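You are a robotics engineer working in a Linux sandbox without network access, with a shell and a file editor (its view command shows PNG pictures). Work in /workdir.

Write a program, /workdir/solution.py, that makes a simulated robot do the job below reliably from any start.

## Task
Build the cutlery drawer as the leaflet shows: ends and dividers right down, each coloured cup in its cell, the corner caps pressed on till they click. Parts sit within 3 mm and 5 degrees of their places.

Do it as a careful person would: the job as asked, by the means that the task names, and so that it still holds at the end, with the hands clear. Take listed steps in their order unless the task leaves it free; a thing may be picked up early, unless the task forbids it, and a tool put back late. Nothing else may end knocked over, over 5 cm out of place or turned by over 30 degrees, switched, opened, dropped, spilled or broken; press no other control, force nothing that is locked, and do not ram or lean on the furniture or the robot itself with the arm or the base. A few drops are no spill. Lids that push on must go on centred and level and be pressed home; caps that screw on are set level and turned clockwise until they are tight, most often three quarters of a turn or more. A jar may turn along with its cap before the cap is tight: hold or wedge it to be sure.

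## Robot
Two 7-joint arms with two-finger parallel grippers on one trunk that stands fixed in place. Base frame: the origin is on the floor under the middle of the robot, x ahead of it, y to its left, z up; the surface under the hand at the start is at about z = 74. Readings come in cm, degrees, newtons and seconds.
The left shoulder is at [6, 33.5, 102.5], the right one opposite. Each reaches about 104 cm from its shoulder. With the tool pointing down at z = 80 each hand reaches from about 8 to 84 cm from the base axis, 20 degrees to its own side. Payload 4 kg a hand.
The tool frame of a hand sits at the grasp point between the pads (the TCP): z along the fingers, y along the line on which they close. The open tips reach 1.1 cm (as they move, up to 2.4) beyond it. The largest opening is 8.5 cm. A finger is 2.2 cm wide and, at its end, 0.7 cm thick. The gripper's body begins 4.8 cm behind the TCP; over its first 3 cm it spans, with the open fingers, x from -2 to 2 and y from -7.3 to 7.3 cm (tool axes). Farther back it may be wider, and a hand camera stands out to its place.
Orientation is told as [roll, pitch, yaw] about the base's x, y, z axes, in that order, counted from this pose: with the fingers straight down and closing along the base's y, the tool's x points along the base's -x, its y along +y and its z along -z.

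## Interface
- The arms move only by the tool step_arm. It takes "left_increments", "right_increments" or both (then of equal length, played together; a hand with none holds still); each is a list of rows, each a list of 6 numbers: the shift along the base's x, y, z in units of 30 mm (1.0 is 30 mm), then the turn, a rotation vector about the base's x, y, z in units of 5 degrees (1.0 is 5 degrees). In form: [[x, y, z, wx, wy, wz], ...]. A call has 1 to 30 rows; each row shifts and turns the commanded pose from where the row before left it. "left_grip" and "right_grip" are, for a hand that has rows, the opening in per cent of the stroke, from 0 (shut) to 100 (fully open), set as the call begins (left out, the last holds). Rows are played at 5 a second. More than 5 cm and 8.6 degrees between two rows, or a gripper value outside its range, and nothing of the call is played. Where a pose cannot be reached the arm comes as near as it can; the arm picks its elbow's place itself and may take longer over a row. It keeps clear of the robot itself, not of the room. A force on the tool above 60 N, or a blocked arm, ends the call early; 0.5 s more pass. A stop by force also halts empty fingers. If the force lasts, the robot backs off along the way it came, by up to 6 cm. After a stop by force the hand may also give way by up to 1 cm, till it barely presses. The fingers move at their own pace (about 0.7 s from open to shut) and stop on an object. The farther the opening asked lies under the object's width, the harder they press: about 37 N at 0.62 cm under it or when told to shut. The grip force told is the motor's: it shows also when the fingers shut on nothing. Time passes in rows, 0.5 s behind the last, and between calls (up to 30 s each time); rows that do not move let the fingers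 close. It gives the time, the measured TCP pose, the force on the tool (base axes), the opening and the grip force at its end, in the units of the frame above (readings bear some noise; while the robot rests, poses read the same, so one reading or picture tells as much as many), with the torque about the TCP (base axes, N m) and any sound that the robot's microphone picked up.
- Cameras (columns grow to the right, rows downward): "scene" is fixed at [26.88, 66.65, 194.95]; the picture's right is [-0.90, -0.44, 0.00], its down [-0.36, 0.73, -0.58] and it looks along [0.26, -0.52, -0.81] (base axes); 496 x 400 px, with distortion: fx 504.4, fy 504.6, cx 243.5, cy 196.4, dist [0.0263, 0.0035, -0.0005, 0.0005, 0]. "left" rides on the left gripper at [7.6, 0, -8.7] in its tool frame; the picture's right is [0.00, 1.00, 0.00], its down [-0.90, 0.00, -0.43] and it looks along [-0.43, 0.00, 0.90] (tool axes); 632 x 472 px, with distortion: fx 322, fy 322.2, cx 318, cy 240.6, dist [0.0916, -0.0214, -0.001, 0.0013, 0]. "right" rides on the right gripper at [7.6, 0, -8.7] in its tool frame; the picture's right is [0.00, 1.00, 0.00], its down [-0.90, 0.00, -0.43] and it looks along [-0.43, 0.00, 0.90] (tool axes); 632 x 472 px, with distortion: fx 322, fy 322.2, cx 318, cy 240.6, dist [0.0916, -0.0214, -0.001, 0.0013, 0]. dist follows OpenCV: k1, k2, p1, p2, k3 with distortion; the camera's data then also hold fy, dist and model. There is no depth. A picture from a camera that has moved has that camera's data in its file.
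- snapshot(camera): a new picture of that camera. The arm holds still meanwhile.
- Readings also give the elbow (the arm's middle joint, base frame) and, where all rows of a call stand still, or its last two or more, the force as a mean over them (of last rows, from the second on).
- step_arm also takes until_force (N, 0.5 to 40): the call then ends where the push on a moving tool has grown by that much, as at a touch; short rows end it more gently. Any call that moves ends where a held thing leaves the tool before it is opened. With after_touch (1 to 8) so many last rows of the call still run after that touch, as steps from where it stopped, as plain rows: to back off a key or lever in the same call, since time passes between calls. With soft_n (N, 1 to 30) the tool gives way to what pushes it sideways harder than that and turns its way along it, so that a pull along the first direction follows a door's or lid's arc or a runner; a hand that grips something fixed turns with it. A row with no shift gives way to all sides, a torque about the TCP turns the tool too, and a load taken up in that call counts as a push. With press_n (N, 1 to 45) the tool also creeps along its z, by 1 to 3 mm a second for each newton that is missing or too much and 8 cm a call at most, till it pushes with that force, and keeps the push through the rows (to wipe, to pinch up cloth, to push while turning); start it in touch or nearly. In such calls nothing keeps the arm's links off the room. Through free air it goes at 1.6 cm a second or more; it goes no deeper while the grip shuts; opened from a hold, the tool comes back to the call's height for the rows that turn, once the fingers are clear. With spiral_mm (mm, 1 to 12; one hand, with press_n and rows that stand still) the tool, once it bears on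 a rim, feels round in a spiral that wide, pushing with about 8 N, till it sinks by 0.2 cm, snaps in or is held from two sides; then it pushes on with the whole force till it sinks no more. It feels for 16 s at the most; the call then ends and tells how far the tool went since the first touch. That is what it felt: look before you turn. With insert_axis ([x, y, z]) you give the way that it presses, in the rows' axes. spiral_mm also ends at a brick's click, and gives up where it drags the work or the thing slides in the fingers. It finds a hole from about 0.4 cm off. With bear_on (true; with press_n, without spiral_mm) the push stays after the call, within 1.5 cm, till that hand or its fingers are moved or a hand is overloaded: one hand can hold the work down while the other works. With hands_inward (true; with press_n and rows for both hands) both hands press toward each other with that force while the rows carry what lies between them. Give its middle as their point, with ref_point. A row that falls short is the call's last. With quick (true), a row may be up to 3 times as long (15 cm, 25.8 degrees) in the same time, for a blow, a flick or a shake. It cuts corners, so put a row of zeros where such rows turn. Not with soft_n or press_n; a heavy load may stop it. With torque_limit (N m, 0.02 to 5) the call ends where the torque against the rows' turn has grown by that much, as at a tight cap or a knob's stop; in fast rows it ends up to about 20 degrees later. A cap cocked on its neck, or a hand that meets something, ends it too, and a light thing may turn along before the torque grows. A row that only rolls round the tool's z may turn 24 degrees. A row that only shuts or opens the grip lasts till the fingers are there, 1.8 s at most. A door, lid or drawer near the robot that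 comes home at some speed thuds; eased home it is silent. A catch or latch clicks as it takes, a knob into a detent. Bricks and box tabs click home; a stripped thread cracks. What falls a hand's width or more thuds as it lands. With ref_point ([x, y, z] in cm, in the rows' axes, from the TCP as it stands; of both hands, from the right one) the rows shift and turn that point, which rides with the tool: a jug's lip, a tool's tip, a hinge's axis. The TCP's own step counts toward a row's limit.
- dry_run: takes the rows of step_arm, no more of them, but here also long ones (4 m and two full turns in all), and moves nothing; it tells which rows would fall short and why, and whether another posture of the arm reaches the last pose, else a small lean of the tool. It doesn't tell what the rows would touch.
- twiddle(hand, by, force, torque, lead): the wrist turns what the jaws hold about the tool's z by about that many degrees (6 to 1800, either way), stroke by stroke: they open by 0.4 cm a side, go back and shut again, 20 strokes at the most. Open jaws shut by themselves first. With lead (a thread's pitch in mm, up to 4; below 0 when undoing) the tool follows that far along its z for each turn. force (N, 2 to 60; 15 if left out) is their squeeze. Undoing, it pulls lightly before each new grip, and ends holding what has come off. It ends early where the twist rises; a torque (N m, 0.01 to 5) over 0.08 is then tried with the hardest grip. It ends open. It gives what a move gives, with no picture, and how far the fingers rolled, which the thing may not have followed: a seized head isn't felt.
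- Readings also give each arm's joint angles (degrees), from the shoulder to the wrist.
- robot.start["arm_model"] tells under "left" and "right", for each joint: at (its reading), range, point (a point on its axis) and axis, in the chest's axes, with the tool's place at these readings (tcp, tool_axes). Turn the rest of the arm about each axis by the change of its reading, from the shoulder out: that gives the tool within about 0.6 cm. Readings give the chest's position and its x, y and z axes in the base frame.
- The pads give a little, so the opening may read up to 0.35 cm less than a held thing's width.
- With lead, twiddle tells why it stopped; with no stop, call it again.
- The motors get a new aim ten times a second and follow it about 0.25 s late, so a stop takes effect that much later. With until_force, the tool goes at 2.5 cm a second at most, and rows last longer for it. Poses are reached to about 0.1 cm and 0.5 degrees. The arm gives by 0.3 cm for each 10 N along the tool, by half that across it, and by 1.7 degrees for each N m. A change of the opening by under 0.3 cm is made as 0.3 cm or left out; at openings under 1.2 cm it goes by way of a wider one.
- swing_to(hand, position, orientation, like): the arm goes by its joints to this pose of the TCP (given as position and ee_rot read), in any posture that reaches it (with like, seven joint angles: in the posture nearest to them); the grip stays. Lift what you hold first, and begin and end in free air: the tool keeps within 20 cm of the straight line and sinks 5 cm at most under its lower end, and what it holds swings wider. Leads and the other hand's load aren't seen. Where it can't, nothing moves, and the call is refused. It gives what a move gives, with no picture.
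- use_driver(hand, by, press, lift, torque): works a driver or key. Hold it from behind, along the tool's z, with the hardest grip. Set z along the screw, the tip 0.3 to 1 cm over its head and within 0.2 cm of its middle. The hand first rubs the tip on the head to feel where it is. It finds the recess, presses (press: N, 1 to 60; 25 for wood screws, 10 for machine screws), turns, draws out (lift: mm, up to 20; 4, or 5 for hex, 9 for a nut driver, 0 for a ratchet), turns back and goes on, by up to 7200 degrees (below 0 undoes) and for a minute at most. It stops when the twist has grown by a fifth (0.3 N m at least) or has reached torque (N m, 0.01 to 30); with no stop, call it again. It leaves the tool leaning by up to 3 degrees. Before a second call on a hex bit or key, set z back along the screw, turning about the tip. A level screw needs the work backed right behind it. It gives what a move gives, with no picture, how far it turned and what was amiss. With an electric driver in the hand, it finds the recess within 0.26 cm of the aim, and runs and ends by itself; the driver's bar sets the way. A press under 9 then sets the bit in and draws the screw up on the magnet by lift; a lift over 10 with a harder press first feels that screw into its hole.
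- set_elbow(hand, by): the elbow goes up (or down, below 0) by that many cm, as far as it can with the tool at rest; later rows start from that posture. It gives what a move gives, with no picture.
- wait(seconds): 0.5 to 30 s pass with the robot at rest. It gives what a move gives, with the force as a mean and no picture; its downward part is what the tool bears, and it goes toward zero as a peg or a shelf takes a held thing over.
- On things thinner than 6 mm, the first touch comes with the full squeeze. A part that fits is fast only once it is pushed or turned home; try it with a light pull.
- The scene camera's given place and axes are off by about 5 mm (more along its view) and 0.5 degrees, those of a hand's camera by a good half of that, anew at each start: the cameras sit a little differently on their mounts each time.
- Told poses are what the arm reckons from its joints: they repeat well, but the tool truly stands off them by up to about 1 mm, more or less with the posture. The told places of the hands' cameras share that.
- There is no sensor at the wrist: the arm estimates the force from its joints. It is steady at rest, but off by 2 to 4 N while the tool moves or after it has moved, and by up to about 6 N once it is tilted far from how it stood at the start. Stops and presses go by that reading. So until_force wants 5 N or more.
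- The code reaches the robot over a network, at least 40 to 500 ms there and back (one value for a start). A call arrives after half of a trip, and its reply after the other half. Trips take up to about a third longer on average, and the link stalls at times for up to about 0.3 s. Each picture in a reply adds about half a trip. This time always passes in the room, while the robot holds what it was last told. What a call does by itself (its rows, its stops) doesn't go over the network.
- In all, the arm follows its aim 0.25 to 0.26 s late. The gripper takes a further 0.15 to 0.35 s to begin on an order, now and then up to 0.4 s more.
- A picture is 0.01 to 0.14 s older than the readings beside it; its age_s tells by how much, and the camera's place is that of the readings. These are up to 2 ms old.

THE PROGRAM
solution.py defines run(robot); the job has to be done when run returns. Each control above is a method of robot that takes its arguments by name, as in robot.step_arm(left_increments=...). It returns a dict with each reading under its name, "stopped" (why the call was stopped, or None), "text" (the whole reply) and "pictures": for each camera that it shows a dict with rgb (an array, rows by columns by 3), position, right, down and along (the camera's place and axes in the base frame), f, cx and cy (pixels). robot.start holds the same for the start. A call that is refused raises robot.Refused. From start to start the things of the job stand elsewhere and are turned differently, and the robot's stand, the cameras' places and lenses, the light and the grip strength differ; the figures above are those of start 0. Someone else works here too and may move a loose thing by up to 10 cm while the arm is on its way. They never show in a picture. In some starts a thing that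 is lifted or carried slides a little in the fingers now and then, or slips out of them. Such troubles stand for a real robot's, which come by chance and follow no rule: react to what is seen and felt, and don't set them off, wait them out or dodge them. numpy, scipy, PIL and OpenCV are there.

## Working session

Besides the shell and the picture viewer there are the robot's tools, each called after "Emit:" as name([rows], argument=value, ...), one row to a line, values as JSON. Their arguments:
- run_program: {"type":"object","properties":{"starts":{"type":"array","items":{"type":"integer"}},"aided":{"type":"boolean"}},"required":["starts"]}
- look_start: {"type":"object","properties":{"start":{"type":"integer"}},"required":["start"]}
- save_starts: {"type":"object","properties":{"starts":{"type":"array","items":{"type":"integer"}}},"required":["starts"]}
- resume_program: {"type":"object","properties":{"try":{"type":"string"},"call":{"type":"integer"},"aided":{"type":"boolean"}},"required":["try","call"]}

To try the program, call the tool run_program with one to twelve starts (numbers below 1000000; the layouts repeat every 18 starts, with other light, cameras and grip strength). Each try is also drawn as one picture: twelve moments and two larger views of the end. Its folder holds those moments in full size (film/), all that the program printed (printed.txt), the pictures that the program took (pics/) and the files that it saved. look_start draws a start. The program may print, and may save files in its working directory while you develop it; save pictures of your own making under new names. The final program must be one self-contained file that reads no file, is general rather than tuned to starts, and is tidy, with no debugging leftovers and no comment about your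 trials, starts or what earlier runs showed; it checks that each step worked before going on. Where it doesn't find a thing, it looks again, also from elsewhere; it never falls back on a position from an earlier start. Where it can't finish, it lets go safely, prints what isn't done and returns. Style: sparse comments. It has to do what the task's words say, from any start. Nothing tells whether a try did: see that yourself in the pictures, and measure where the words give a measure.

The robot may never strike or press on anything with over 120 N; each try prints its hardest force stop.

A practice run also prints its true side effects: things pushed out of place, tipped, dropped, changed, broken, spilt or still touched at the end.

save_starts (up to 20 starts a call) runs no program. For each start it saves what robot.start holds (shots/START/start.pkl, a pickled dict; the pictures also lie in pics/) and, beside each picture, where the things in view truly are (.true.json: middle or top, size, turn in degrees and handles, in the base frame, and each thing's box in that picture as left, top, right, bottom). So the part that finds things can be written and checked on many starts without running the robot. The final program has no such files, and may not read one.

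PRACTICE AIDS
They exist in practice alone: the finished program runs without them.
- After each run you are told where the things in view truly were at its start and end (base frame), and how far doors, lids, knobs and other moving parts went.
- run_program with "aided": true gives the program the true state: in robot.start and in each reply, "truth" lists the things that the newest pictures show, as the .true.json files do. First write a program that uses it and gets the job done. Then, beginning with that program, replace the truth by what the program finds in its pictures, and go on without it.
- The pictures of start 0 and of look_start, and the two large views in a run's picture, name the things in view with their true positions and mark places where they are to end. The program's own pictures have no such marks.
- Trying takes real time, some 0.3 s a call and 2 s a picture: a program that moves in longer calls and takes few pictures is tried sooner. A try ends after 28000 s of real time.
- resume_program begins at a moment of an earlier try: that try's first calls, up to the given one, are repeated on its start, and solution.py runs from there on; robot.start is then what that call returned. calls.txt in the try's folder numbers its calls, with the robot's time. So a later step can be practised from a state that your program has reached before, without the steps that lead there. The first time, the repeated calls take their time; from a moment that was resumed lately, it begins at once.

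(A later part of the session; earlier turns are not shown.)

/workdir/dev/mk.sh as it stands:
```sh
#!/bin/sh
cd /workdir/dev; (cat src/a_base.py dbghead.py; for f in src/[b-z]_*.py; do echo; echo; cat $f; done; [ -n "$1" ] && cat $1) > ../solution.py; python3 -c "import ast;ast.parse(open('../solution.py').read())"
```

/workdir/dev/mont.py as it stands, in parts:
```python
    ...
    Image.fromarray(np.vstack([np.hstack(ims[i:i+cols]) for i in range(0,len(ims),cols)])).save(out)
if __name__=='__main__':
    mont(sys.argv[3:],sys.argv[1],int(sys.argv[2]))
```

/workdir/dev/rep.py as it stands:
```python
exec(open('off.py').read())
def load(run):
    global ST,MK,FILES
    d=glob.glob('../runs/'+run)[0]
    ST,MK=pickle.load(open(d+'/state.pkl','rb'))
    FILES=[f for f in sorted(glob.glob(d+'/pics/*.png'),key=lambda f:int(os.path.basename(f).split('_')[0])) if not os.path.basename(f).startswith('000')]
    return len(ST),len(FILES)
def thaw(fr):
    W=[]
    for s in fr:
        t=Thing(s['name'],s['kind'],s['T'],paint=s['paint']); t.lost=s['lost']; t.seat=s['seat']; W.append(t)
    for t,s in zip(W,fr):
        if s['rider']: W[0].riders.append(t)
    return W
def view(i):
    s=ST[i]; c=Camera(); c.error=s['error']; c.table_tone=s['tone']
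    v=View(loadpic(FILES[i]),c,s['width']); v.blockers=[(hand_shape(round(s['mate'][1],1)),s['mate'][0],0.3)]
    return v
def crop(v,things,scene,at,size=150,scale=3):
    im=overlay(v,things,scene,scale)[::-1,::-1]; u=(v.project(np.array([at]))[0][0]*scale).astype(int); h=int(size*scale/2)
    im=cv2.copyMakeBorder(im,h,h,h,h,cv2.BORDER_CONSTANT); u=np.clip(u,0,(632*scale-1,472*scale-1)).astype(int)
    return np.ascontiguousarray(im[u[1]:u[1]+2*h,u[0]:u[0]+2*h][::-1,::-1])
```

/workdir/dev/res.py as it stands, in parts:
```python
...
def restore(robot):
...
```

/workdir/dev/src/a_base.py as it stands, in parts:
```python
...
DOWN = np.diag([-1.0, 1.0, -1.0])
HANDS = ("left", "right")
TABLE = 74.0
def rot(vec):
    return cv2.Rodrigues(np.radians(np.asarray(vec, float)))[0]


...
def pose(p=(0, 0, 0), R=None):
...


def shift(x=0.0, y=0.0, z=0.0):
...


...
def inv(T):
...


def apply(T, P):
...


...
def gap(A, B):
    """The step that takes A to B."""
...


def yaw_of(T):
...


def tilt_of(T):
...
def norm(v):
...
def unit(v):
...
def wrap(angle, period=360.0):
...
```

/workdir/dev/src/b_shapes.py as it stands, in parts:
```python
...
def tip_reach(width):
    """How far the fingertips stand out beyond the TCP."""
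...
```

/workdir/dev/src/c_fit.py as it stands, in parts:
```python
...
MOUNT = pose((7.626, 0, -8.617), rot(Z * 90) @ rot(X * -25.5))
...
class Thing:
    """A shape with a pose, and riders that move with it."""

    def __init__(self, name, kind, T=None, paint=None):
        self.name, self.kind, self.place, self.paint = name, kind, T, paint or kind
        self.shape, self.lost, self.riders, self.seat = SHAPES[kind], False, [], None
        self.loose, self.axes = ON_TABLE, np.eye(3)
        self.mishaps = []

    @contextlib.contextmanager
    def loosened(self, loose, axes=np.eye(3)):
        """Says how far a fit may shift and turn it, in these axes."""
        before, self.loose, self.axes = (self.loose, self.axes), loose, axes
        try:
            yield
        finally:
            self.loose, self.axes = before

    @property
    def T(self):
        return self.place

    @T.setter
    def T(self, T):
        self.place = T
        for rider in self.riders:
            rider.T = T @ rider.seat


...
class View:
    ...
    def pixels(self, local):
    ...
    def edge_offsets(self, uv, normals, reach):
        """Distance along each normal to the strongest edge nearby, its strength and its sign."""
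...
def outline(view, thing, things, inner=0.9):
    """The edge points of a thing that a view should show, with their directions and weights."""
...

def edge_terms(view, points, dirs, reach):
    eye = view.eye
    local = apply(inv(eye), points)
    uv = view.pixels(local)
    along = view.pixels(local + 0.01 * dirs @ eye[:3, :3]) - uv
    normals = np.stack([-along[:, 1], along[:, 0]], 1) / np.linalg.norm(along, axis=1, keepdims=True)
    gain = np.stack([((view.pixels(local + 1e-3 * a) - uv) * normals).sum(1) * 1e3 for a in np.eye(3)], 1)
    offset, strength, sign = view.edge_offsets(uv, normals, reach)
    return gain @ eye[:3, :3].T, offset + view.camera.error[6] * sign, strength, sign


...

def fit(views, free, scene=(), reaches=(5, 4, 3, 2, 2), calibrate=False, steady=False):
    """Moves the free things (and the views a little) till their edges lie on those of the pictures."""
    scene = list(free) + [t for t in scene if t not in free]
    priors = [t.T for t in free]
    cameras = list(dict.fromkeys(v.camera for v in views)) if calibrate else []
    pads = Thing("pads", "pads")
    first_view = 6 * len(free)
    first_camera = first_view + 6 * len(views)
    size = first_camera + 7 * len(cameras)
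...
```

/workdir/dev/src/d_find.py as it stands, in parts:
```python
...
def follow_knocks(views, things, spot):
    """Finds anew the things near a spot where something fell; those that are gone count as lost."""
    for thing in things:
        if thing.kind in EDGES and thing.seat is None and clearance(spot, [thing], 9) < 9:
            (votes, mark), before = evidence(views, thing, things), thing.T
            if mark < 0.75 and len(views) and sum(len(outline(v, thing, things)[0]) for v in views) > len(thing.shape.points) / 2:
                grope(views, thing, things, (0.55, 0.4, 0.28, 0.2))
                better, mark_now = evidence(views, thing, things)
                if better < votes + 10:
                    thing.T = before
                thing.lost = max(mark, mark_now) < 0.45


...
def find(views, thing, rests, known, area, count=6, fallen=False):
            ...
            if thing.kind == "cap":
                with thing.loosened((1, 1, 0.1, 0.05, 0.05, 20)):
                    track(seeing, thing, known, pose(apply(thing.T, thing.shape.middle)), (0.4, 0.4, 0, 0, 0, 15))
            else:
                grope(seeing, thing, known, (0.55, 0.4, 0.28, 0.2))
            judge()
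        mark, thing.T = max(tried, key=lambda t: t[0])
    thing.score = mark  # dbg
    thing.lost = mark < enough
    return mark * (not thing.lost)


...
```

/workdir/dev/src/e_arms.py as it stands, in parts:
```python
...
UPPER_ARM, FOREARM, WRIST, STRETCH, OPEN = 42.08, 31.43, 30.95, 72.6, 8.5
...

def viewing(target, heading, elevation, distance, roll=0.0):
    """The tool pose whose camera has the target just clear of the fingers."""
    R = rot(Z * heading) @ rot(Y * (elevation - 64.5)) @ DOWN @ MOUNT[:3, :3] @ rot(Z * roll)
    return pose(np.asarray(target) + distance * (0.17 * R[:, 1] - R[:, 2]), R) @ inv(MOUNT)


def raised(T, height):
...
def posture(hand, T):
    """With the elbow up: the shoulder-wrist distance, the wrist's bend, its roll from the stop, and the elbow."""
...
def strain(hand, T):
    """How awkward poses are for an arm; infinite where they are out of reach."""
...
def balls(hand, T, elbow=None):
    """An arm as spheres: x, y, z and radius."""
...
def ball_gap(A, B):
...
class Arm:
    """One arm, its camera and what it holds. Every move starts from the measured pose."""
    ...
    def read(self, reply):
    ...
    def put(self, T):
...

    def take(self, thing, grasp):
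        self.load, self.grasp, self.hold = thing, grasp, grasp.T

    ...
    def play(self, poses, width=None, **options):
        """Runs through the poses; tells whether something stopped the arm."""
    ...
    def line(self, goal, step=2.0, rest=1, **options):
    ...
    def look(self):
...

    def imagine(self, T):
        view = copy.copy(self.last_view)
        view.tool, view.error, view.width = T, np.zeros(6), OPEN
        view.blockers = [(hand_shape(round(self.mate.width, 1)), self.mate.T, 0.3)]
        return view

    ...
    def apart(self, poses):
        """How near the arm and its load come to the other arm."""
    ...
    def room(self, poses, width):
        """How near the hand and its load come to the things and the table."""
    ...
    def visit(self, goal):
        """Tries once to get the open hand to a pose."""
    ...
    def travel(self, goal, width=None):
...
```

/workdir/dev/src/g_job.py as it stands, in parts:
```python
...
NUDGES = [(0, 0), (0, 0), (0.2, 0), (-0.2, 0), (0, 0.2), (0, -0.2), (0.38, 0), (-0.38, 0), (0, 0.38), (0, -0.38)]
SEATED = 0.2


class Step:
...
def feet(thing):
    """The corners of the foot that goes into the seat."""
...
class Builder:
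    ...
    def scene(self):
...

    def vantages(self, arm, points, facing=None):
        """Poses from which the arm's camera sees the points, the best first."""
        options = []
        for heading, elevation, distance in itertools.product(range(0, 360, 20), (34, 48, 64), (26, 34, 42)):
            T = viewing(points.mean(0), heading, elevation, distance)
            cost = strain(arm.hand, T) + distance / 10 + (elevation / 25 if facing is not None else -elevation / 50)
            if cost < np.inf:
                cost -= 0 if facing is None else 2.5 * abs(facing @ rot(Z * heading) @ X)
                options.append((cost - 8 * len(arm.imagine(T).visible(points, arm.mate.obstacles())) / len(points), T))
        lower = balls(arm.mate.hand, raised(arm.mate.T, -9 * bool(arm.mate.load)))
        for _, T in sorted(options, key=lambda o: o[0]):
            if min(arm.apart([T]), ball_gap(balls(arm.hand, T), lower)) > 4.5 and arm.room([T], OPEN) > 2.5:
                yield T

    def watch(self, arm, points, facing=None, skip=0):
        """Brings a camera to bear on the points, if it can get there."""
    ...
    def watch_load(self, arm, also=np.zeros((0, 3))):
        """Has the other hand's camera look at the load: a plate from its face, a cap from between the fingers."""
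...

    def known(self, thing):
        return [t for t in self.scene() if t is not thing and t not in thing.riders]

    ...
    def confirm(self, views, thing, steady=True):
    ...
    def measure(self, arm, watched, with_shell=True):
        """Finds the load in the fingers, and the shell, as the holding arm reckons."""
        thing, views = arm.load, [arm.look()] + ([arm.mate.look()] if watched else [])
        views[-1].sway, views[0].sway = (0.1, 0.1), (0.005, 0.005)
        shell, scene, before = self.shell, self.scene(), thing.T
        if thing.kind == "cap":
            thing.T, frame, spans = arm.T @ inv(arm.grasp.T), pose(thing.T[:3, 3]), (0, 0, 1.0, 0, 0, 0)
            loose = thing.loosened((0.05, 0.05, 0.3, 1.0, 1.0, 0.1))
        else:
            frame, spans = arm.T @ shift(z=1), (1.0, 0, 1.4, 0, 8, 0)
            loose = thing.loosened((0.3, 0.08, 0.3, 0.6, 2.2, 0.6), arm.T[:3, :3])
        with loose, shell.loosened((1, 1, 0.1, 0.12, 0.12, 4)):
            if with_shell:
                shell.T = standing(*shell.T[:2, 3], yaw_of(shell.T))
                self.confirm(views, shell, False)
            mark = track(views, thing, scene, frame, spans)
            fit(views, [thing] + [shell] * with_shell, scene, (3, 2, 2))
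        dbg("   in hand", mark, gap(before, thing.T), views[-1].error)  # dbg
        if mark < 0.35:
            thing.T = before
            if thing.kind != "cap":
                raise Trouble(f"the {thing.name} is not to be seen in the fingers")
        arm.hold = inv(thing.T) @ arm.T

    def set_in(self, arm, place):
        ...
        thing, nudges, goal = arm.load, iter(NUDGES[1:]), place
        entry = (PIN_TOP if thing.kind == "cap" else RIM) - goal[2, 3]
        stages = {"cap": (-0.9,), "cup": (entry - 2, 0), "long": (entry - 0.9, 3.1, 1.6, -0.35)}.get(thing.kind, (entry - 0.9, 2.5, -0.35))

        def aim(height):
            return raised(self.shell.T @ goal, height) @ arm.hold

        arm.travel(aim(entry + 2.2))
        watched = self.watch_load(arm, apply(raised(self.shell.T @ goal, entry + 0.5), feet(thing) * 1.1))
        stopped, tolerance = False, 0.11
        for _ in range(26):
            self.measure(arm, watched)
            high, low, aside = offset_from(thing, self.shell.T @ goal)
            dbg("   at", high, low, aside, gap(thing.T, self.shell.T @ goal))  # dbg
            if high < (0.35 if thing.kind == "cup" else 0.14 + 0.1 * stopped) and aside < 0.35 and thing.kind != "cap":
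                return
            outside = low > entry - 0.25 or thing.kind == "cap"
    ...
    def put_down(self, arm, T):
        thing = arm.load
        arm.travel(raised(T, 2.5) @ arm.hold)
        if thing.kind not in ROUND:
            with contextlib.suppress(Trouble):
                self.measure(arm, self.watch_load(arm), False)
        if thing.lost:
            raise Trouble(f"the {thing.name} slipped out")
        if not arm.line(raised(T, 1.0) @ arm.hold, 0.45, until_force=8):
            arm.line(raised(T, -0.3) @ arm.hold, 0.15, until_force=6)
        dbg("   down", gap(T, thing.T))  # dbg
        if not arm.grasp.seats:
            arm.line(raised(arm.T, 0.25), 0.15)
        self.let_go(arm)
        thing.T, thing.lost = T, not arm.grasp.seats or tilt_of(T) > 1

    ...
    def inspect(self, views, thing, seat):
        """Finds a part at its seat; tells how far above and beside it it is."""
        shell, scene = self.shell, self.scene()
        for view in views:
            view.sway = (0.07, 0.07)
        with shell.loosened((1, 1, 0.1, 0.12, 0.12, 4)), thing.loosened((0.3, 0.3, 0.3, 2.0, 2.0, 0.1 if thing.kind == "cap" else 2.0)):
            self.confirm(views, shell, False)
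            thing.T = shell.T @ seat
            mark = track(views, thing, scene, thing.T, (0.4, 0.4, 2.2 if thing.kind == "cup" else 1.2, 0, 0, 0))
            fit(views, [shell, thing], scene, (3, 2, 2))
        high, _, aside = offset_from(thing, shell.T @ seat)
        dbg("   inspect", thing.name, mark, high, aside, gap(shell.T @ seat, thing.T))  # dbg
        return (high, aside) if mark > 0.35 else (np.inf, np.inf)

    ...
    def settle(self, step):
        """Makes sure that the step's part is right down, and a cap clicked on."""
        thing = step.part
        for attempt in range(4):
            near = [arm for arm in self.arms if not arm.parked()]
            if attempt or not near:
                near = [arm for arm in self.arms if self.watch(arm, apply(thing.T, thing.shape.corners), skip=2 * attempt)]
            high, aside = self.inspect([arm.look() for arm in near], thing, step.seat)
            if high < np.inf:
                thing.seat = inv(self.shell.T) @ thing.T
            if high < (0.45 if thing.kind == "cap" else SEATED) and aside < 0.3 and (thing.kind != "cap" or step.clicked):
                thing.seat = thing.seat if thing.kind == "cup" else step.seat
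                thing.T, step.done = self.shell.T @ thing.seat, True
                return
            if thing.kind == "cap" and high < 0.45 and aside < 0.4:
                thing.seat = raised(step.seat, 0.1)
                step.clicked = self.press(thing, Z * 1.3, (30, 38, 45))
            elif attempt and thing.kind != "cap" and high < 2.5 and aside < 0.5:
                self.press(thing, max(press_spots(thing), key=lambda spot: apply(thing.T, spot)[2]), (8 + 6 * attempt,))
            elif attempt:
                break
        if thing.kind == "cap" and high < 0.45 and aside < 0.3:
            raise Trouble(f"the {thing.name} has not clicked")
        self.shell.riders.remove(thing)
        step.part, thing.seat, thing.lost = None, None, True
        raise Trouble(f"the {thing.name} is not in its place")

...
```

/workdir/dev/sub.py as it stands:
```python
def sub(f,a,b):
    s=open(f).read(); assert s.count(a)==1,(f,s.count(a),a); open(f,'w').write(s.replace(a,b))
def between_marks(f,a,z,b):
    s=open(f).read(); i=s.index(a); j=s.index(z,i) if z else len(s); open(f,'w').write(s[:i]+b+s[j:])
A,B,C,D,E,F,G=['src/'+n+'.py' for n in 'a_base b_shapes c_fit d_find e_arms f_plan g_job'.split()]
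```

Emit:
resume_program(try="026_start47", call=350, aided=true)

```text
start 47: the program ran to its end; ended at 673 s after 26 calls; force stops 0; side effects: cd lock is still touched; picture: runs/027_start47/film.png
truly, at the start (base frame, cm): drawer shell middle [76.8, -1.5, 78.1], turned -100.0 degrees; drawer back middle [77.1, -27.5, 77.3], turned -92.0 degrees; cutlery drawer front middle [75.2, 30.3, 78.6], turned -89.0 degrees; cross divider middle [70.1, -35.3, 77.2], turned -27.0 degrees; long divider middle [50.7, -1.4, 77.2], turned -95.0 degrees; cross divider middle [68.0, -39.3, 77.2], turned -27.0 degrees; long divider middle [55.1, -1.8, 77.2], turned -95.0 degrees; drawer cup middle [69.1, 46.1, 77.3], turned -72.0 degrees; drawer cup middle [79.9, 41.3, 77.3], turned -104.0 degrees; drawer cup middle [57.0, 39.3, 77.3], turned 37.0 degrees; corner cap middle [50.8, 27.4, 74.6], turned -22.0 degrees; corner cap middle [56.9, 28.0, 74.6], turned 153.0 degrees; corner cap middle [53.8, -24.0, 74.6], turned -8.0 degrees; corner cap middle [54.4, -42.3, 74.6], turned 85.0 degrees; long stand middle [52.9, -1.6, 75.0], turned -95.0 degrees; short stand middle [69.0, -37.3, 75.0], turned -27.0 degrees
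truly, at the end (base frame, cm): drawer shell middle [77.0, -1.5, 78.1], turned -99.0 degrees; drawer back middle [74.1, -19.9, 78.1], turned 81.0 degrees; cutlery drawer front middle [80.4, 19.7, 79.4], turned -99.0 degrees; cross divider middle [75.1, -13.3, 77.5], turned -9.0 degrees; long divider middle [80.2, -2.0, 77.5], turned -99.0 degrees; cross divider middle [76.1, -6.9, 77.5], turned -9.0 degrees; long divider middle [73.8, -1.0, 77.5], turned -99.0 degrees; drawer cup middle [68.4, -15.5, 78.1], turned -9.0 degrees; drawer cup middle [74.7, -16.3, 78.1], turned 171.0 degrees; drawer cup middle [81.0, -17.3, 78.1], turned -9.0 degrees; corner cap middle [84.1, -21.4, 82.3], turned -30.0 degrees; corner cap middle [56.9, 28.0, 74.6], turned 153.0 degrees; corner cap middle [53.8, -24.0, 74.6], turned -8.0 degrees; corner cap middle [54.4, -42.3, 74.6], turned 85.0 degrees; short stand middle [69.0, -37.3, 75.0], turned -27.0 degrees; drawer leaflet middle [104.5, 6.9, 87.3], turned -94.0 degrees
[([84.1, -21.5, 82.3], [81.6, 82.9])]
2.60607798217881 [[ 0.14  0.9   0.41 -0.4 ]
 [ 0.99 -0.16  0.    0.22]
 [ 0.06  0.4  -0.91  2.47]
 [ 0.    0.    0.    1.  ]] [ 84.02 -21.43  82.94]
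free [ 0.08 -0.01  0.92 -0.11  0.26 -0.05] [-1.   0.8  0.3]
10 [ 0.06 -0.   -0.28] [ 0.02 -0.07 -0.09  0.11 -0.28 -0.08] [-1.4  0.1  2.9]  [([84.1, -21.5, 82.3], [81.6, 83.1])]
   still [ 0.02 -0.06 -0.09  0.11 -0.28 -0.08] [-1.4  0.2  2.9]
   up [ 0.02  0.06  0.34 -0.11  0.26  0.05] [-2.7 -1.2 -0.1]
20 [ 0.11 -0.   -0.55] [ 0.09 -0.05 -0.12  0.1  -0.38  0.01] [-4.5 -1.3  7. ]  [([84.1, -21.5, 82.3], [81.6, 83.0])]
   still [ 0.09 -0.04 -0.12  0.1  -0.38  0.01] [-4.4 -1.3  7.1]
   up [ 0.05  0.    0.01  0.21  0.41 -0.04] [-1.3  0.2  0.2]
30 [ 0.17 -0.   -0.83] [ 0.3  -0.07 -0.13 -0.38 -0.21 -0.08] [-1.9 -1.   4.7]  [([84.1, -21.4, 82.3], [81.6, 83.0])]
   still [ 0.31 -0.07 -0.13 -0.38 -0.21 -0.08] [-2.  -1.1  4.7]
   up [-0.14  0.03 -0.07  0.25  0.    0.34] [ 0.5 -0.3  1.4]
40 [ 0.22 -0.   -1.1 ] [ 0.28 -0.01 -0.21  0.18 -0.49 -0.3 ] [-7.  -0.4 10.7]  [([84.1, -21.4, 82.3], [81.5, 83.1])]
   still [ 0.28 -0.01 -0.21  0.18 -0.49 -0.3 ] [-7.  -0.4 10.7]
   up [ 0.11  0.04 -0.09 -0.23  0.17  0.04] [-0.3 -0.8  3.9]
50 [ 0.28 -0.   -1.38] [ 0.15 -0.03 -0.17 -0.06 -0.06  0.03] [-9.4 -0.8 17.7]  [([84.1, -21.4, 82.3], [81.5, 83.1])]
   still [ 0.16 -0.03 -0.17 -0.06 -0.06  0.03] [-9.3 -0.8 17.6]
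   up [ 0.06 -0.01 -0.14 -0.06 -0.06  0.03] [-3.9 -0.4 11.6]
```

```bash
cd /workdir/dev; cat > b_press.py <<'E'
def run(robot):
    b=restore(robot); cap=b.shell.riders[-1]; cap.seat=raised(b.steps[9].seat,0.1); cap.T=b.shell.T@cap.seat
    def truth():
        r=robot.snapshot(camera='right'); return [{k:v for k,v in t.items() if k not in('name','box')} for t in r['truth'] if 'cap' in t['name'] and t['centre'][2]>80]
    print(truth())
    arm=b.arms[1]; thing=cap; spot=apply(thing.T,Z*1.3)
    R=rot(Y*-24)@rot(Z*90)@DOWN
    hold = pose(R=R) @ shift(*-np.r_[np.clip(-R[2, :2] / 0.15, -1, 1) * (0.75, 0.6), tip_reach(0)])
    arm.travel(pose(spot + Z * 4) @ hold, 0)
    for off in (-0.7,-0.35,0):
        touch = pose(spot+X*off) @ hold
        arm.line(raised(touch, 0.9),1.0,3)
        arm.line(raised(touch, -0.8), 0.15, until_force=8)
        print('touch',off,gap(touch,arm.T)[:3],arm.force,truth())
        for force in (15,25,33):
            arm.play([arm.T] * 8, press_n=force, insert_axis=[0, 0, -1])
            print(force,gap(touch,arm.T),arm.force,arm.heard,[(t['centre'],t['foot_top_z']) for t in truth()])
        arm.play([arm.T] * 8, press_n=2, insert_axis=[0, 0, -1])
        arm.line(raised(touch,2.5),0.5,2)
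        print('   up',gap(touch,arm.T),arm.force)
        if arm.heard: break
E
python3 res.py 026_start47 132 b_press.py
```

```text
call ['350', '634.5', 's', 'snapshot'] step 9
```

Emit:
resume_program(try="026_start47", call=350, aided=true)

```text
start 47: the program ran to its end; ended at 655 s after 16 calls; force stops 0; side effects: none; picture: runs/028_start47/film.png
truly, at the start (base frame, cm): drawer shell middle [76.8, -1.5, 78.1], turned -100.0 degrees; drawer back middle [77.1, -27.5, 77.3], turned -92.0 degrees; cutlery drawer front middle [75.2, 30.3, 78.6], turned -89.0 degrees; cross divider middle [70.1, -35.3, 77.2], turned -27.0 degrees; long divider middle [50.7, -1.4, 77.2], turned -95.0 degrees; cross divider middle [68.0, -39.3, 77.2], turned -27.0 degrees; long divider middle [55.1, -1.8, 77.2], turned -95.0 degrees; drawer cup middle [69.1, 46.1, 77.3], turned -72.0 degrees; drawer cup middle [79.9, 41.3, 77.3], turned -104.0 degrees; drawer cup middle [57.0, 39.3, 77.3], turned 37.0 degrees; corner cap middle [50.8, 27.4, 74.6], turned -22.0 degrees; corner cap middle [56.9, 28.0, 74.6], turned 153.0 degrees; corner cap middle [53.8, -24.0, 74.6], turned -8.0 degrees; corner cap middle [54.4, -42.3, 74.6], turned 85.0 degrees; long stand middle [52.9, -1.6, 75.0], turned -95.0 degrees; short stand middle [69.0, -37.3, 75.0], turned -27.0 degrees
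truly, at the end (base frame, cm): drawer shell middle [77.1, -1.6, 78.1], turned -99.0 degrees; drawer back middle [74.2, -20.0, 78.1], turned 81.0 degrees; cutlery drawer front middle [80.4, 19.7, 79.4], turned -99.0 degrees; cross divider middle [75.3, -13.3, 77.5], turned -9.0 degrees; long divider middle [80.3, -2.0, 77.5], turned -99.0 degrees; cross divider middle [76.2, -7.0, 77.5], turned -9.0 degrees; long divider middle [73.9, -1.0, 77.5], turned -99.0 degrees; drawer cup middle [68.5, -15.6, 78.1], turned -9.0 degrees; drawer cup middle [74.8, -16.4, 78.1], turned 171.0 degrees; drawer cup middle [81.2, -17.3, 78.1], turned -8.0 degrees; corner cap middle [84.2, -21.5, 82.2], turned -30.0 degrees; corner cap middle [56.9, 28.0, 74.6], turned 153.0 degrees; corner cap middle [53.8, -24.0, 74.6], turned -8.0 degrees; corner cap middle [54.4, -42.3, 74.6], turned 85.0 degrees; short stand middle [69.0, -37.3, 75.0], turned -27.0 degrees; drawer leaflet middle [104.5, 6.9, 87.3], turned -94.0 degrees
[{'centre': [84.1, -21.5, 82.3], 'size': [2.1, 2.1, 1.3], 'yaw': -30.0, 'tilt': 0, 'foot_top_z': [81.6, 82.9]}]
touch -0.7 [ 0.03  0.   -0.1 ] [-1.  -0.3  2.3] [{'centre': [84.1, -21.5, 82.3], 'size': [2.1, 2.1, 1.3], 'yaw': -30.0, 'tilt': 1, 'foot_top_z': [81.6, 83.0]}]
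15 [ 0.02  0.06 -0.16  0.3  -0.6  -0.1 ] [-8.7 -1.7 15.1]  [([84.1, -21.4, 82.3], [81.6, 82.9])]
25 [ 0.05  0.05 -0.22  0.3  -0.9  -0.1 ] [-14.7  -2.7  25.4]  [([84.2, -21.4, 82.2], [81.6, 82.9])]
33 [ 0.12  0.01 -0.33  0.4  -1.4  -0.  ] [-18.1  -3.4  32.8] snap [([84.2, -21.5, 82.2], [81.5, 82.8])]
   up [-0.07  0.04  2.39 -0.1   0.2  -0.  ] [-0.5 -1.2 -1.5]
```

```bash
cd /workdir/dev; tail -12 ../runs/026_start44/calls.txt; cat ../runs/026_start44/printed.txt | cut -c1-200 | tail; grep -n "plan\|!!\|down\|cannot\|miss\|short" ../runs/026_start44/log.txt | sed -n 5,60p | cut -c1-170; python3 - <<'E'
exec(open('rep.py').read())
load('026_start44'); s=ST[-1]; print(s['hand'],s['mate'],s['hold']); print(view(len(ST)-1).tool); print(MK[0]['spots'].min(0),MK[0]['spots'].max(0))
for t in MK[0]['things']: print(t['name'],t['T'][:3,3])
E
```

```text
817 1273.2 s step_arm
818 1274.6 s step_arm
819 1274.8 s snapshot
820 1275.0 s snapshot
821 1276.8 s step_arm
822 1279.5 s step_arm
823 1280.9 s step_arm
824 1283.4 s step_arm
825 1283.5 s dry_run
826 1287.2 s step_arm
827 1287.3 s dry_run
828 1293.8 s step_arm
Trying again with a long divider: the long divider does not go in.
Not done: a long divider is not in its place.
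Not done: a long divider is not in its place.
Not done: the teal cup is not in its place.
Not done: the yellow cup is not in its place.
Not done: the red cup is not in its place.
Not done: a corner cap is not in its place.
Not done: a corner cap is not in its place.
Not done: a corner cap is not in its place.
Not done: a corner cap is not in its place.
89: plan a cross divider 0.0 right seat 0.6 [ 57.03 -13.63  74.83]
113: plan a long divider 0.01 right seat 0.6 [60.4  -8.22 74.81]
197:!! the long divider does not go in
199: plan a long divider 2.73 right seat 0.6 [60.37 -9.04 74.83]
278:!! the long divider does not go in
280: plan a long divider 3.97 right seat 0.6 [60.37 -9.43 74.81]
359:!! the long divider does not go in
361: plan a long divider 8.12 right table 0.6 [34. 26. 74.]
363:   down [ 0.   -0.04 -0.24  0.48  0.3  -0.23]
364: plan a long divider 0.1 right seat 0.6 [60.33 -9.42 74.81]
448:!! the long divider does not go in
450: plan a long divider 1.86 right seat 0.6 [ 60.59 -10.52  74.74]
529:!! the long divider does not go in
531: plan a long divider 1.25 right seat 0.6 [ 60.56 -11.26  74.83]
610:!! the long divider does not go in
612: plan a long divider 8.02 right table 0.6 [62. 18. 74.]
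615:   down [-0.02  0.15  0.07 -0.42  0.17 -0.03]
616: plan a long divider 0.17 right seat 0.6 [ 60.53 -11.26  74.78]
699:!! the long divider does not go in
701: plan a long divider 1.3 right seat 0.6 [ 60.49 -11.25  74.84]
783:!! the long divider does not go in
785: plan a long divider 3.21 right seat 0.6 [ 60.5  -11.25  74.83]
868:!! the long divider does not go in
871:   down [ 0.07  0.07  0.1   0.23 -0.35 -0.39]
left (array([[-0.792, -0.006,  0.611, 27.972],
       [-0.002,  1.   ,  0.007, 14.172],
       [-0.611,  0.005, -0.792, 80.369],
       [ 0.   ,  0.   ,  0.   ,  1.   ]]), 0.59) [[-0.002  1.     0.028 -2.332]
 [ 1.     0.002  0.002  0.027]
 [ 0.002  0.028 -1.     9.362]
 [ 0.     0.     0.     1.   ]]
[[ -0.172  -0.985   0.001  29.308]
 [ -0.985   0.172   0.007  12.181]
 [ -0.007   0.001  -1.    103.576]
 [  0.      0.      0.      1.   ]]
[ 30. -42.] [66. 46.]
shell [57.074 -7.993 74.024]
leaflet [ 72.201 -11.777  74.463]
front [55.378 18.37  73.94 ]
teal cup [40.536 33.974 73.976]
yellow cup [61.605 33.184 74.002]
red cup [50.128 44.781 73.993]
long divider [37.815 -5.697 74.519]
long divider [33.298 -5.506 74.502]
cross divider [ 58.405 -38.47   74.509]
cross divider [ 57.818 -42.952  74.487]
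back [ 54.887 -33.413  73.982]
corner cap [30.171 19.706 73.996]
corner cap [40.373 23.76  73.995]
corner cap [ 41.551 -43.661  73.997]
corner cap [ 34.05  -34.625  73.995]
long stand [35.553 -5.655 74.   ]
short stand [ 58.106 -40.756  74.   ]
```

```bash
cd /workdir/dev; cp -r src /tmp/src_v3a; cat > ed1.py <<'E'
from sub import *
between_marks(C,'def edge_terms(','def fit(','''def edge_gains(view, points, dirs):
    """Where edge points show, their normals there, and how far they move along these as the points shift."""
    eye = view.eye
    local = apply(inv(eye), points)
    uv = view.pixels(local)
    along = unit(view.pixels(local + 0.01 * dirs @ eye[:3, :3]) - uv)
    normals = np.stack([-along[:, 1], along[:, 0]], 1)
    gain = np.stack([((view.pixels(local + 1e-3 * a) - uv) * normals).sum(1) * 1e3 for a in np.eye(3)], 1)
    return uv, normals, gain @ eye[:3, :3].T


def edge_terms(view, points, dirs, reach):
    uv, normals, gain = edge_gains(view, points, dirs)
    offset, strength, sign = view.edge_offsets(uv, normals, reach)
    return gain, offset + view.camera.error[6] * sign, strength, sign


def motion_terms(gain, points, T, axes):
    return np.c_[gain @ axes, np.radians(np.cross(points - T[:3, 3], gain)) @ axes]


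def doubt(views, thing, scene):
    """How far off a thing's corners may be after a fit to these views."""
    H = np.diag(np.power(thing.loose, -2.0))
    for view in views:
        points, dirs, weights = outline(view, thing, scene, 0.2)
        J = motion_terms(edge_gains(view, points, dirs)[2], points, thing.T, thing.axes)
        H = H + J.T @ (J * weights[:, None]) / 2
    J = motion_terms(np.tile(np.eye(3), (8, 1)), np.repeat(apply(thing.T, thing.shape.corners), 3, 0), thing.T, thing.axes)
    return np.sqrt(np.trace(J @ np.linalg.solve(H, J.T)) / 8)


''')
sub(E,'''    def imagine(self, T):
        view = copy.copy(self.last_view)
        view.tool, view.error, view.width = T, np.zeros(6), OPEN
''','''    def imagine(self, T):
        view = copy.copy(self.last_view)
        view.tool, view.error, view.width = T, np.zeros(6), self.width if self.load else OPEN
''')
sub(E,'''    def take(self, thing, grasp):''','''    @contextlib.contextmanager
    def supposed_at(self, T):
        before = self.T
        self.put(T)
        try:
            yield
        finally:
            self.put(before)

    def slack(self):
        """How far the load may have shifted and turned in the fingers."""
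        if self.load.kind == "cap":
            return self.load.loosened((0.05, 0.05, 0.3, 1.0, 1.0, 0.1))
        return self.load.loosened((0.3, 0.08, 0.3, 0.6, 2.2, 0.6), self.T[:3, :3])

    def take(self, thing, grasp):''')
between_marks(G,'    def vantages(','    def known(','''    def watch(self, arm, thing, depth=0.0, skip=0):
        """Takes the arm's camera to where it best pins down a thing, also once the other hand has lowered it."""
        mate, centre = arm.mate, apply(thing.T, thing.shape.middle) - Z * depth / 2
        lower = balls(mate.hand, raised(mate.T, -depth))
        poses = [viewing(centre, *way) for way in itertools.product(range(0, 360, 20), (34, 48, 64), (26, 34, 42))]
        poses = [T for T in poses if strain(arm.hand, T) < np.inf and min(arm.apart([T]), ball_gap(balls(arm.hand, T), lower)) > 4.5]
        costs = [strain(arm.hand, T) for T in poses]
        for sunk in (0, depth):
            with mate.supposed_at(raised(mate.T, -sunk)), mate.slack() if mate.load else thing.loosened(AT_SEAT[thing.kind == "cap"]):
                own = [mate.imagine(mate.T)] * bool(mate.load)
                costs = costs + 3 * np.log([doubt(own + [arm.imagine(T)], thing, self.scene()) + 0.01 for T in poses])
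        clear = (poses[i] for i in np.argsort(costs) if arm.room([poses[i]], OPEN) > 2.5)
        if DEBUG: self.ranked = [(costs[i], poses[i]) for i in np.argsort(costs) if arm.room([poses[i]], OPEN) > 2.5]; return  # dbg
        return any(arm.visit(T) for T in itertools.islice(clear, skip, skip + 10))

''')
sub(G,'SEATED = 0.2\n','SEATED = 0.2\nAT_SEAT = {False: (0.3, 0.3, 0.3, 2.0, 2.0, 2.0), True: (0.3, 0.3, 0.3, 2.0, 2.0, 0.1)}\n')
sub(G,'thing.loosened((0.3, 0.3, 0.3, 2.0, 2.0, 0.1 if thing.kind == "cap" else 2.0)):','thing.loosened(AT_SEAT[thing.kind == "cap"]):')
sub(G,'''            loose = thing.loosened((0.05, 0.05, 0.3, 1.0, 1.0, 0.1))
''','')
sub(G,'''            loose = thing.loosened((0.3, 0.08, 0.3, 0.6, 2.2, 0.6), arm.T[:3, :3])
        with loose, shell''','''        with arm.slack(), shell''')
sub(G,'watched = self.watch_load(arm, apply(raised(self.shell.T @ goal, entry + 0.5), feet(thing) * 1.1))','watched = self.watch(arm.mate, thing, entry + 1.6, 3 * len(thing.mishaps) - 3)')
sub(G,'self.measure(arm, self.watch_load(arm), False)','self.measure(arm, self.watch(arm.mate, thing), False)')
sub(G,'self.watch(arm, apply(thing.T, thing.shape.corners), skip=2 * attempt)]','self.watch(arm, thing, skip=2 * attempt)]')
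sub(D,'    thing.lost = mark < enough\n','    thing.lost = bool(mark < enough)\n')
sub(D,'thing.lost = max(mark, mark_now) < 0.45','thing.lost = bool(max(mark, mark_now) < 0.45)')
sub(G,'not arm.grasp.seats or tilt_of(T) > 1','bool(not arm.grasp.seats or tilt_of(T) > 1)')
E
python3 ed1.py; cat > v1.py <<'E'
exec(open('rep.py').read())
class R: start=None
def rebuild(i):
    s=ST[i]; b=Builder.__new__(Builder); b.things=thaw(s['things']); b.shell=b.things[0]; b.arms=[]
    for h in HANDS:
        a=Arm.__new__(Arm); a.hand=h; a.things=b.things; a.load=None; a.last_view=view(i); b.arms.append(a)
        a.T,a.width=(a.last_view.tool,s['width']) if h==s['hand'] else s['mate']; a.elbow=posture(h,a.T)[3]
    b.arms[0].mate,b.arms[1].mate=b.arms[::-1]
    a=b.arms[HANDS.index(s['hand'])]
    if s['load'] is not None: a.load=b.things[s['load']]; a.hold=s['hold']
    return b,a
if __name__=='__main__':
  DEBUG=True
  for run in sys.argv[1:]:
    load(run); last=None
    for i,s in enumerate(ST):
        if s['load'] is not None and s['load']!=last:
            last=s['load']; b,a=rebuild(i); t=a.load; t0=time.time()
            depth=t.T[2,3]-TABLE-(7.5 if t.kind=='cap' else 0.8)-0.6
            b.watch(a.mate,t,depth); used=time.time()-t0
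            def info(T):
                d=[]
                for sunk in (0,depth):
                    with a.supposed_at(raised(a.T,-sunk)),a.slack(): d.append(doubt([a.imagine(a.T),a.mate.imagine(T)],t,b.scene()))
                e=(T@MOUNT); return 'az %4.0f el %2.0f d %2.0f strain %.1f doubt %.3f %.3f'%(wrap(np.degrees(np.arctan2(e[1,2],e[0,2]))-yaw_of(b.shell.T)),np.degrees(np.arcsin(-e[2,2])),norm(e[:3,3]-t.T[:3,3]),strain(a.mate.hand,T),*d)
            print(i,t.name,a.hand,'%.1fs'%used,len(b.ranked),'| was',info(a.mate.T),'| now',info(b.ranked[0][1]) if b.ranked else None)
E
python3 v1.py 026_start44 026_start47
```

```text
12 back right 0.2s 5 | was az   -8 el 34 d 44 strain 1.1 doubt 0.047 0.055 | now az   12 el 34 d 34 strain 0.2 doubt 0.040 0.049
26 front left 0.1s 3 | was az -168 el 34 d 44 strain 0.3 doubt 0.045 0.055 | now az -168 el 34 d 41 strain 0.0 doubt 0.043 0.053
40 cross divider right 0.1s 7 | was az   -8 el 34 d 43 strain 0.2 doubt 0.065 0.084 | now az   -8 el 34 d 34 strain 0.0 doubt 0.053 0.073
54 cross divider right 0.2s 7 | was az   12 el 34 d 44 strain 0.0 doubt 0.066 0.085 | now az   -8 el 34 d 34 strain 0.0 doubt 0.053 0.073
68 long divider right 0.2s 4 | was az   -8 el 34 d 44 strain 0.6 doubt 0.335 0.557 | now az   72 el 34 d 42 strain 0.5 doubt 0.073 0.314
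176 long divider right 0.3s 4 | was az   -8 el 34 d 43 strain 0.7 doubt 0.330 0.561 | now az   72 el 34 d 42 strain 0.4 doubt 0.073 0.211
310 long divider right 0.3s 10 | was az   45 el 64 d 89 strain 0.0 doubt 0.621 0.621 | now az   72 el 34 d 34 strain 0.4 doubt 0.058 0.308
12 back right 0.1s 3 | was az   66 el 64 d 108 strain 0.0 doubt 0.157 0.157 | now az   19 el 34 d 45 strain 0.3 doubt 0.069 0.070
23 front left 0.1s 1 | was az -161 el 64 d 100 strain 0.0 doubt 0.191 0.201 | now az  159 el 34 d 41 strain 1.0 doubt 0.047 0.057
31 cross divider right 0.1s 2 | was az  -32 el 65 d 92 strain 0.0 doubt 0.212 0.212 | now az   19 el 34 d 42 strain 1.5 doubt 0.065 0.085
43 cross divider right 0.1s 2 | was az  -32 el 65 d 87 strain 0.0 doubt 0.261 0.261 | now az   39 el 34 d 42 strain 0.1 doubt 0.080 0.112
54 long divider right 0.2s 7 | was az   39 el 34 d 44 strain 0.1 doubt 0.110 0.328 | now az   99 el 34 d 34 strain 0.4 doubt 0.068 0.318
76 long divider right 0.5s 12 | was az   79 el 34 d 35 strain inf doubt 0.073 0.316 | now az   99 el 34 d 34 strain 0.2 doubt 0.074 0.314
92 teal cup right 0.0s 1 | was az -146 el 64 d 89 strain 0.0 doubt 0.132 0.132 | now az   39 el 34 d 42 strain 0.7 doubt 0.076 0.131
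100 yellow cup left 0.2s 3 | was az  159 el 48 d 44 strain 1.6 doubt 0.093 0.127 | now az  159 el 34 d 42 strain 0.0 doubt 0.069 0.122
112 red cup left 0.2s 4 | was az  179 el 48 d 44 strain 2.0 doubt 0.084 0.109 | now az  179 el 34 d 34 strain 0.0 doubt 0.068 0.102
130 corner cap right 0.0s 0 | was az    2 el 64 d 106 strain 0.0 doubt 0.164 0.164 | now None
```

```bash
cd /workdir/dev; cat > ed2.py <<'E'
from sub import *
between_marks(C,'def doubt(','def fit(','''def insight(view, thing, scene):
    """The information on a thing's pose that a view would give."""
    points, dirs, weights = outline(view, thing, scene, 0.2)
    J = motion_terms(edge_gains(view, points, dirs)[2], points, thing.T, thing.axes)
    return J.T @ (J * weights[:, None]) / 2


def doubt(information, thing):
    """How far off a thing's corners may be with that much information."""
    J = motion_terms(np.tile(np.eye(3), (8, 1)), np.repeat(apply(thing.T, thing.shape.corners), 3, 0), thing.T, thing.axes)
    return np.sqrt(np.trace(J @ np.linalg.solve(information + np.diag(np.power(thing.loose, -2.0)), J.T)) / 8)


''')
sub(E,'''def viewing(target, heading, elevation, distance, roll=0.0):''','''def viewing(target, heading, elevation, distance, roll=0.0, pan=0.0):''')
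sub(E,'''    return pose(np.asarray(target) + distance * (0.17 * R[:, 1] - R[:, 2]), R) @ inv(MOUNT)''','''    return pose(np.asarray(target) + distance * (0.17 * R[:, 1] - R[:, 2]), R @ rot(Y * pan)) @ inv(MOUNT)''')
between_marks(G,'    def watch(','    def known(','''    def watch(self, arm, thing, depth=0.0, skip=0):
        """Takes the arm's camera to where it best pins down a thing, also once the other hand has lowered it."""
        mate, scene = arm.mate, self.scene()
        poses = pose(apply(thing.T, thing.shape.middle) - Z * depth / 2) @ VANTAGES
        taken = np.r_[balls(mate.hand, mate.T, mate.elbow), balls(mate.hand, raised(mate.T, -depth))]
        clear = (T for T in poses[strain(arm.hand, poses) < 3] if ball_gap(balls(arm.hand, T), taken) > 4.5)
        poses = [T for T in itertools.islice(clear, 110) if arm.room([T], OPEN) > 2.5]
        costs = np.array([strain(arm.hand, T) for T in poses])
        for sunk in {0, depth}:
            with mate.supposed_at(raised(mate.T, -sunk)), mate.slack() if mate.load else thing.loosened(AT_SEAT[thing.kind == "cap"]):
                own = insight(mate.imagine(mate.T), thing, scene) if mate.load else 0
                costs = costs + 4 * np.log([doubt(own + insight(arm.imagine(T), thing, scene), thing) + 0.01 for T in poses])
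        if DEBUG: self.ranked = [(costs[i], poses[i]) for i in np.argsort(costs)]; return  # dbg
        return any(arm.visit(poses[i]) for i in np.argsort(costs)[skip:skip + 12])

''')
sub(G,'SEATED = 0.2\n','''VANTAGES = np.array([viewing((0, 0, 0), *way) for way in
                     np.random.default_rng(0).uniform((0, 22, 25, -45, -20), (360, 66, 50, 45, 20), (4000, 5))])
SEATED = 0.2
''')
E
python3 ed2.py; sed -i 's/d.append(doubt(\[a.imagine(a.T),a.mate.imagine(T)\],t,b.scene()))/d.append(doubt(sum(insight(v,t,b.scene()) for v in (a.imagine(a.T),a.mate.imagine(T))),t))/' v1.py; python3 v1.py 026_start44 026_start47
```

```text
12 back right 1.7s 110 | was az   -8 el 34 d 44 strain 1.1 doubt 0.047 0.055 | now az   -4 el 28 d 30 strain 0.0 doubt 0.037 0.047
26 front left 2.8s 110 | was az -168 el 34 d 44 strain 0.3 doubt 0.045 0.055 | now az -154 el 33 d 29 strain 0.0 doubt 0.031 0.039
40 cross divider right 1.3s 110 | was az   -8 el 34 d 43 strain 0.2 doubt 0.065 0.084 | now az   16 el 26 d 31 strain 0.0 doubt 0.047 0.059
54 cross divider right 1.4s 110 | was az   12 el 34 d 44 strain 0.0 doubt 0.066 0.085 | now az   16 el 26 d 31 strain 0.0 doubt 0.047 0.059
68 long divider right 1.9s 110 | was az   -8 el 34 d 44 strain 0.6 doubt 0.335 0.557 | now az   90 el 26 d 32 strain 0.0 doubt 0.056 0.309
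176 long divider right 1.8s 110 | was az   -8 el 34 d 43 strain 0.7 doubt 0.330 0.561 | now az   90 el 26 d 32 strain 0.0 doubt 0.056 0.152
310 long divider right 1.8s 110 | was az   45 el 64 d 89 strain 0.0 doubt 0.621 0.621 | now az   90 el 26 d 32 strain 0.0 doubt 0.051 0.306
12 back right 1.7s 110 | was az   66 el 64 d 108 strain 0.0 doubt 0.157 0.157 | now az   32 el 17 d 31 strain 0.1 doubt 0.044 0.044
23 front left 2.0s 93 | was az -161 el 64 d 100 strain 0.0 doubt 0.191 0.201 | now az -176 el 22 d 32 strain 0.0 doubt 0.036 0.045
31 cross divider right 1.3s 110 | was az  -32 el 65 d 92 strain 0.0 doubt 0.212 0.212 | now az   15 el 24 d 31 strain 0.0 doubt 0.050 0.062
43 cross divider right 1.7s 110 | was az  -32 el 65 d 87 strain 0.0 doubt 0.261 0.261 | now az   14 el 24 d 31 strain 0.0 doubt 0.054 0.069
54 long divider right 1.9s 110 | was az   39 el 34 d 44 strain 0.1 doubt 0.110 0.328 | now az  107 el 15 d 39 strain 0.0 doubt 0.065 0.121
76 long divider right 1.8s 110 | was az   79 el 34 d 35 strain inf doubt 0.073 0.316 | now az   48 el 26 d 28 strain 0.0 doubt 0.050 0.321
92 teal cup right 0.7s 66 | was az -146 el 64 d 89 strain 0.0 doubt 0.132 0.132 | now az   14 el 24 d 31 strain 0.0 doubt 0.063 0.113
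100 yellow cup left 1.5s 110 | was az  159 el 48 d 44 strain 1.6 doubt 0.093 0.127 | now az -147 el 33 d 30 strain 0.2 doubt 0.060 0.110
112 red cup left 1.4s 110 | was az  179 el 48 d 44 strain 2.0 doubt 0.084 0.109 | now az -147 el 33 d 30 strain 0.0 doubt 0.059 0.093
130 corner cap right 0.5s 76 | was az    2 el 64 d 106 strain 0.0 doubt 0.164 0.164 | now az  100 el 36 d 39 strain 0.0 doubt 0.084 0.093
```

```bash
cd /workdir/dev; cat > b_press.py <<'E'
def run(robot):
    b=restore(robot); cap=b.shell.riders[-1]; cap.seat=raised(b.steps[9].seat,0.1); cap.T=b.shell.T@cap.seat
    def truth():
        r=robot.snapshot(camera='right'); return [t for t in r['truth'] if 'cap' in t['name'] and t['centre'][2]>80]
    arm=b.arms[1]
    for lean,twist in ((18,90),(24,90),(33,90),(18,0),(24,0),(33,0)):
        R=rot(Y*-lean)@rot(Z*twist)@DOWN
        hold = pose(R=R) @ shift(*-np.r_[np.clip(-R[2, :2] / 0.15, -1, 1) * (0.75, 0.6), tip_reach(0)])
        spot=apply(cap.T,Z*1.3)
        print(lean,twist,posture('right',pose(spot)@hold)[:3])
        try: arm.travel(pose(spot + Z * 4) @ hold, 0)
        except Trouble as e: print(e); continue
        b.confirm([arm.look()],b.shell); spot=apply(cap.T,Z*1.3)
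        for off in (-0.9,-0.65,-0.4,-0.15):
            touch = pose(spot+X*off) @ hold
            arm.line(raised(touch, 0.7),1.0,2)
            arm.line(raised(touch, -0.8), 0.15, until_force=8)
            arm.play([arm.T] * 6, press_n=15, insert_axis=[0, 0, -1])
            print('  ',off,gap(touch,arm.T)[:3],arm.force,arm.heard,[(t['centre'],t['tilt']) for t in truth()])
            arm.line(raised(touch,1.5),0.5,1)
E
python3 res.py 026_start47 132 b_press.py
```

```text
call ['350', '634.5', 's', 'snapshot'] step 9
```

Emit:
resume_program(try="026_start47", call=350, aided=true)

```text
start 47: the program ran to its end; ended at 832 s after 141 calls; force stops 0; side effects: cd lock is still touched; picture: runs/029_start47/film.png
truly, at the start (base frame, cm): drawer shell middle [76.8, -1.5, 78.1], turned -100.0 degrees; drawer back middle [77.1, -27.5, 77.3], turned -92.0 degrees; cutlery drawer front middle [75.2, 30.3, 78.6], turned -89.0 degrees; cross divider middle [70.1, -35.3, 77.2], turned -27.0 degrees; long divider middle [50.7, -1.4, 77.2], turned -95.0 degrees; cross divider middle [68.0, -39.3, 77.2], turned -27.0 degrees; long divider middle [55.1, -1.8, 77.2], turned -95.0 degrees; drawer cup middle [69.1, 46.1, 77.3], turned -72.0 degrees; drawer cup middle [79.9, 41.3, 77.3], turned -104.0 degrees; drawer cup middle [57.0, 39.3, 77.3], turned 37.0 degrees; corner cap middle [50.8, 27.4, 74.6], turned -22.0 degrees; corner cap middle [56.9, 28.0, 74.6], turned 153.0 degrees; corner cap middle [53.8, -24.0, 74.6], turned -8.0 degrees; corner cap middle [54.4, -42.3, 74.6], turned 85.0 degrees; long stand middle [52.9, -1.6, 75.0], turned -95.0 degrees; short stand middle [69.0, -37.3, 75.0], turned -27.0 degrees
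truly, at the end (base frame, cm): drawer shell middle [77.0, -1.5, 78.1], turned -99.0 degrees; drawer back middle [74.1, -19.9, 78.1], turned 81.0 degrees; cutlery drawer front middle [80.4, 19.7, 79.4], turned -99.0 degrees; cross divider middle [75.2, -13.3, 77.5], turned -9.0 degrees; long divider middle [80.2, -2.0, 77.5], turned -99.0 degrees; cross divider middle [76.2, -6.9, 77.5], turned -9.0 degrees; long divider middle [73.9, -1.0, 77.5], turned -99.0 degrees; drawer cup middle [68.5, -15.5, 78.1], turned -9.0 degrees; drawer cup middle [74.7, -16.4, 78.1], turned 171.0 degrees; drawer cup middle [81.1, -17.3, 78.1], turned -9.0 degrees; corner cap middle [84.2, -21.5, 82.3], turned -15.0 degrees; corner cap middle [56.9, 28.0, 74.6], turned 153.0 degrees; corner cap middle [53.8, -24.0, 74.6], turned -8.0 degrees; corner cap middle [54.4, -42.3, 74.6], turned 85.0 degrees; short stand middle [69.0, -37.3, 75.0], turned -27.0 degrees; drawer leaflet middle [104.5, 6.9, 87.3], turned -94.0 degrees
18 90 (array(70.43), np.float64(63.07779174145403), np.float64(78.89155676214389))
   -0.9 [ 0.07  0.04 -0.14] [-7.2 -0.1 14.2]  [([84.1, -21.4, 82.3], 1)]
   -0.65 [ 0.    0.   -0.14] [-8.5 -0.7 14.7]  [([84.1, -21.4, 82.3], 0)]
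   -0.4 [ 0.06  0.02 -0.13] [-7.4 -0.5 14.7]  [([84.1, -21.4, 82.3], 0)]
   -0.15 [ 0.13  0.02 -0.14] [-8.3 -1.7 14.2]  [([84.1, -21.4, 82.3], 1)]
24 90 (array(67.04), np.float64(47.81210295586273), np.float64(76.56080409992421))
   -0.9 [ 0.12  0.04 -0.15] [-6.9  0.2 14.7]  [([84.1, -21.4, 82.3], 1)]
   -0.65 [ 0.08 -0.02 -0.16] [-7.3 -1.1 14.1]  [([84.1, -21.4, 82.3], 0)]
   -0.4 [ 0.02  0.   -0.13] [-7. -1. 14.]  [([84.1, -21.5, 82.3], 0)]
   -0.15 [ 0.06  0.   -0.14] [-8.7 -0.7 13.4]  [([84.1, -21.4, 82.3], 1)]
33 90 (array(62.17), np.float64(28.250271289887877), np.float64(69.09236895251065))
   -0.9 [ 0.03  0.08 -0.16] [-10.3  -2.7  15.1]  [([84.1, -21.4, 82.3], 1)]
   -0.65 [ 0.06 -0.02 -0.15] [-11.1  -3.   14.1]  [([84.1, -21.4, 82.3], 0)]
   -0.4 [ 0.12  0.05 -0.16] [-8.6 -0.3 14.4]  [([84.2, -21.4, 82.3], 0)]
   -0.15 [ 0.06 -0.   -0.16] [-9.  -0.9 14.1]  [([84.2, -21.4, 82.3], 1)]
18 0 (array(70.59), np.float64(63.58096222767507), np.float64(349.00145052282124))
   -0.9 [ 0.05  0.07 -0.06] [-7.5 -0.8 14.3]  [([84.2, -21.4, 82.3], 1)]
   -0.65 [0.04 0.11 0.02] [-7.  -0.7 14.2]  [([84.2, -21.4, 82.3], 1)]
   -0.4 [0.05 0.   0.05] [-5.9 -0.1 14.6]  [([84.2, -21.5, 82.3], 1)]
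   -0.15 [0.01 0.01 0.07] [-6.8 -0.4 14.1]  [([84.2, -21.4, 82.3], 0)]
24 0 (array(67.27), np.float64(48.30626857650856), np.float64(346.6610517613507))
   -0.9 [ 0.02  0.06 -0.08] [-8.  -1.1 14.4]  [([84.2, -21.4, 82.3], 1)]
   -0.65 [-0.01 -0.02  0.05] [-8.9 -1.  14.8]  [([84.2, -21.4, 82.3], 1)]
   -0.4 [0.05 0.   0.12] [-6.5 -1.1 14.2]  [([84.2, -21.4, 82.3], 0)]
   -0.15 [ 0.   -0.01  0.1 ] [-7.  -0.5 14.7]  [([84.2, -21.4, 82.3], 0)]
33 0 (array(62.41), np.float64(28.679962531998786), np.float64(339.2918477697937))
   -0.9 [ 0.03  0.01 -0.09] [-8.2 -0.7 14.2]  [([84.2, -21.4, 82.3], 0)]
   -0.65 [-0.08  0.12  0.02] [-10.9  -0.7  14.9]  [([84.2, -21.4, 82.3], 0)]
   -0.4 [-0.01  0.05  0.17] [-7.7 -2.3 14.5]  [([84.2, -21.4, 82.3], 1)]
   -0.15 [-0.03  0.05  0.15] [-8.1 -1.8 14.6]  [([84.2, -21.4, 82.3], 0)]
```

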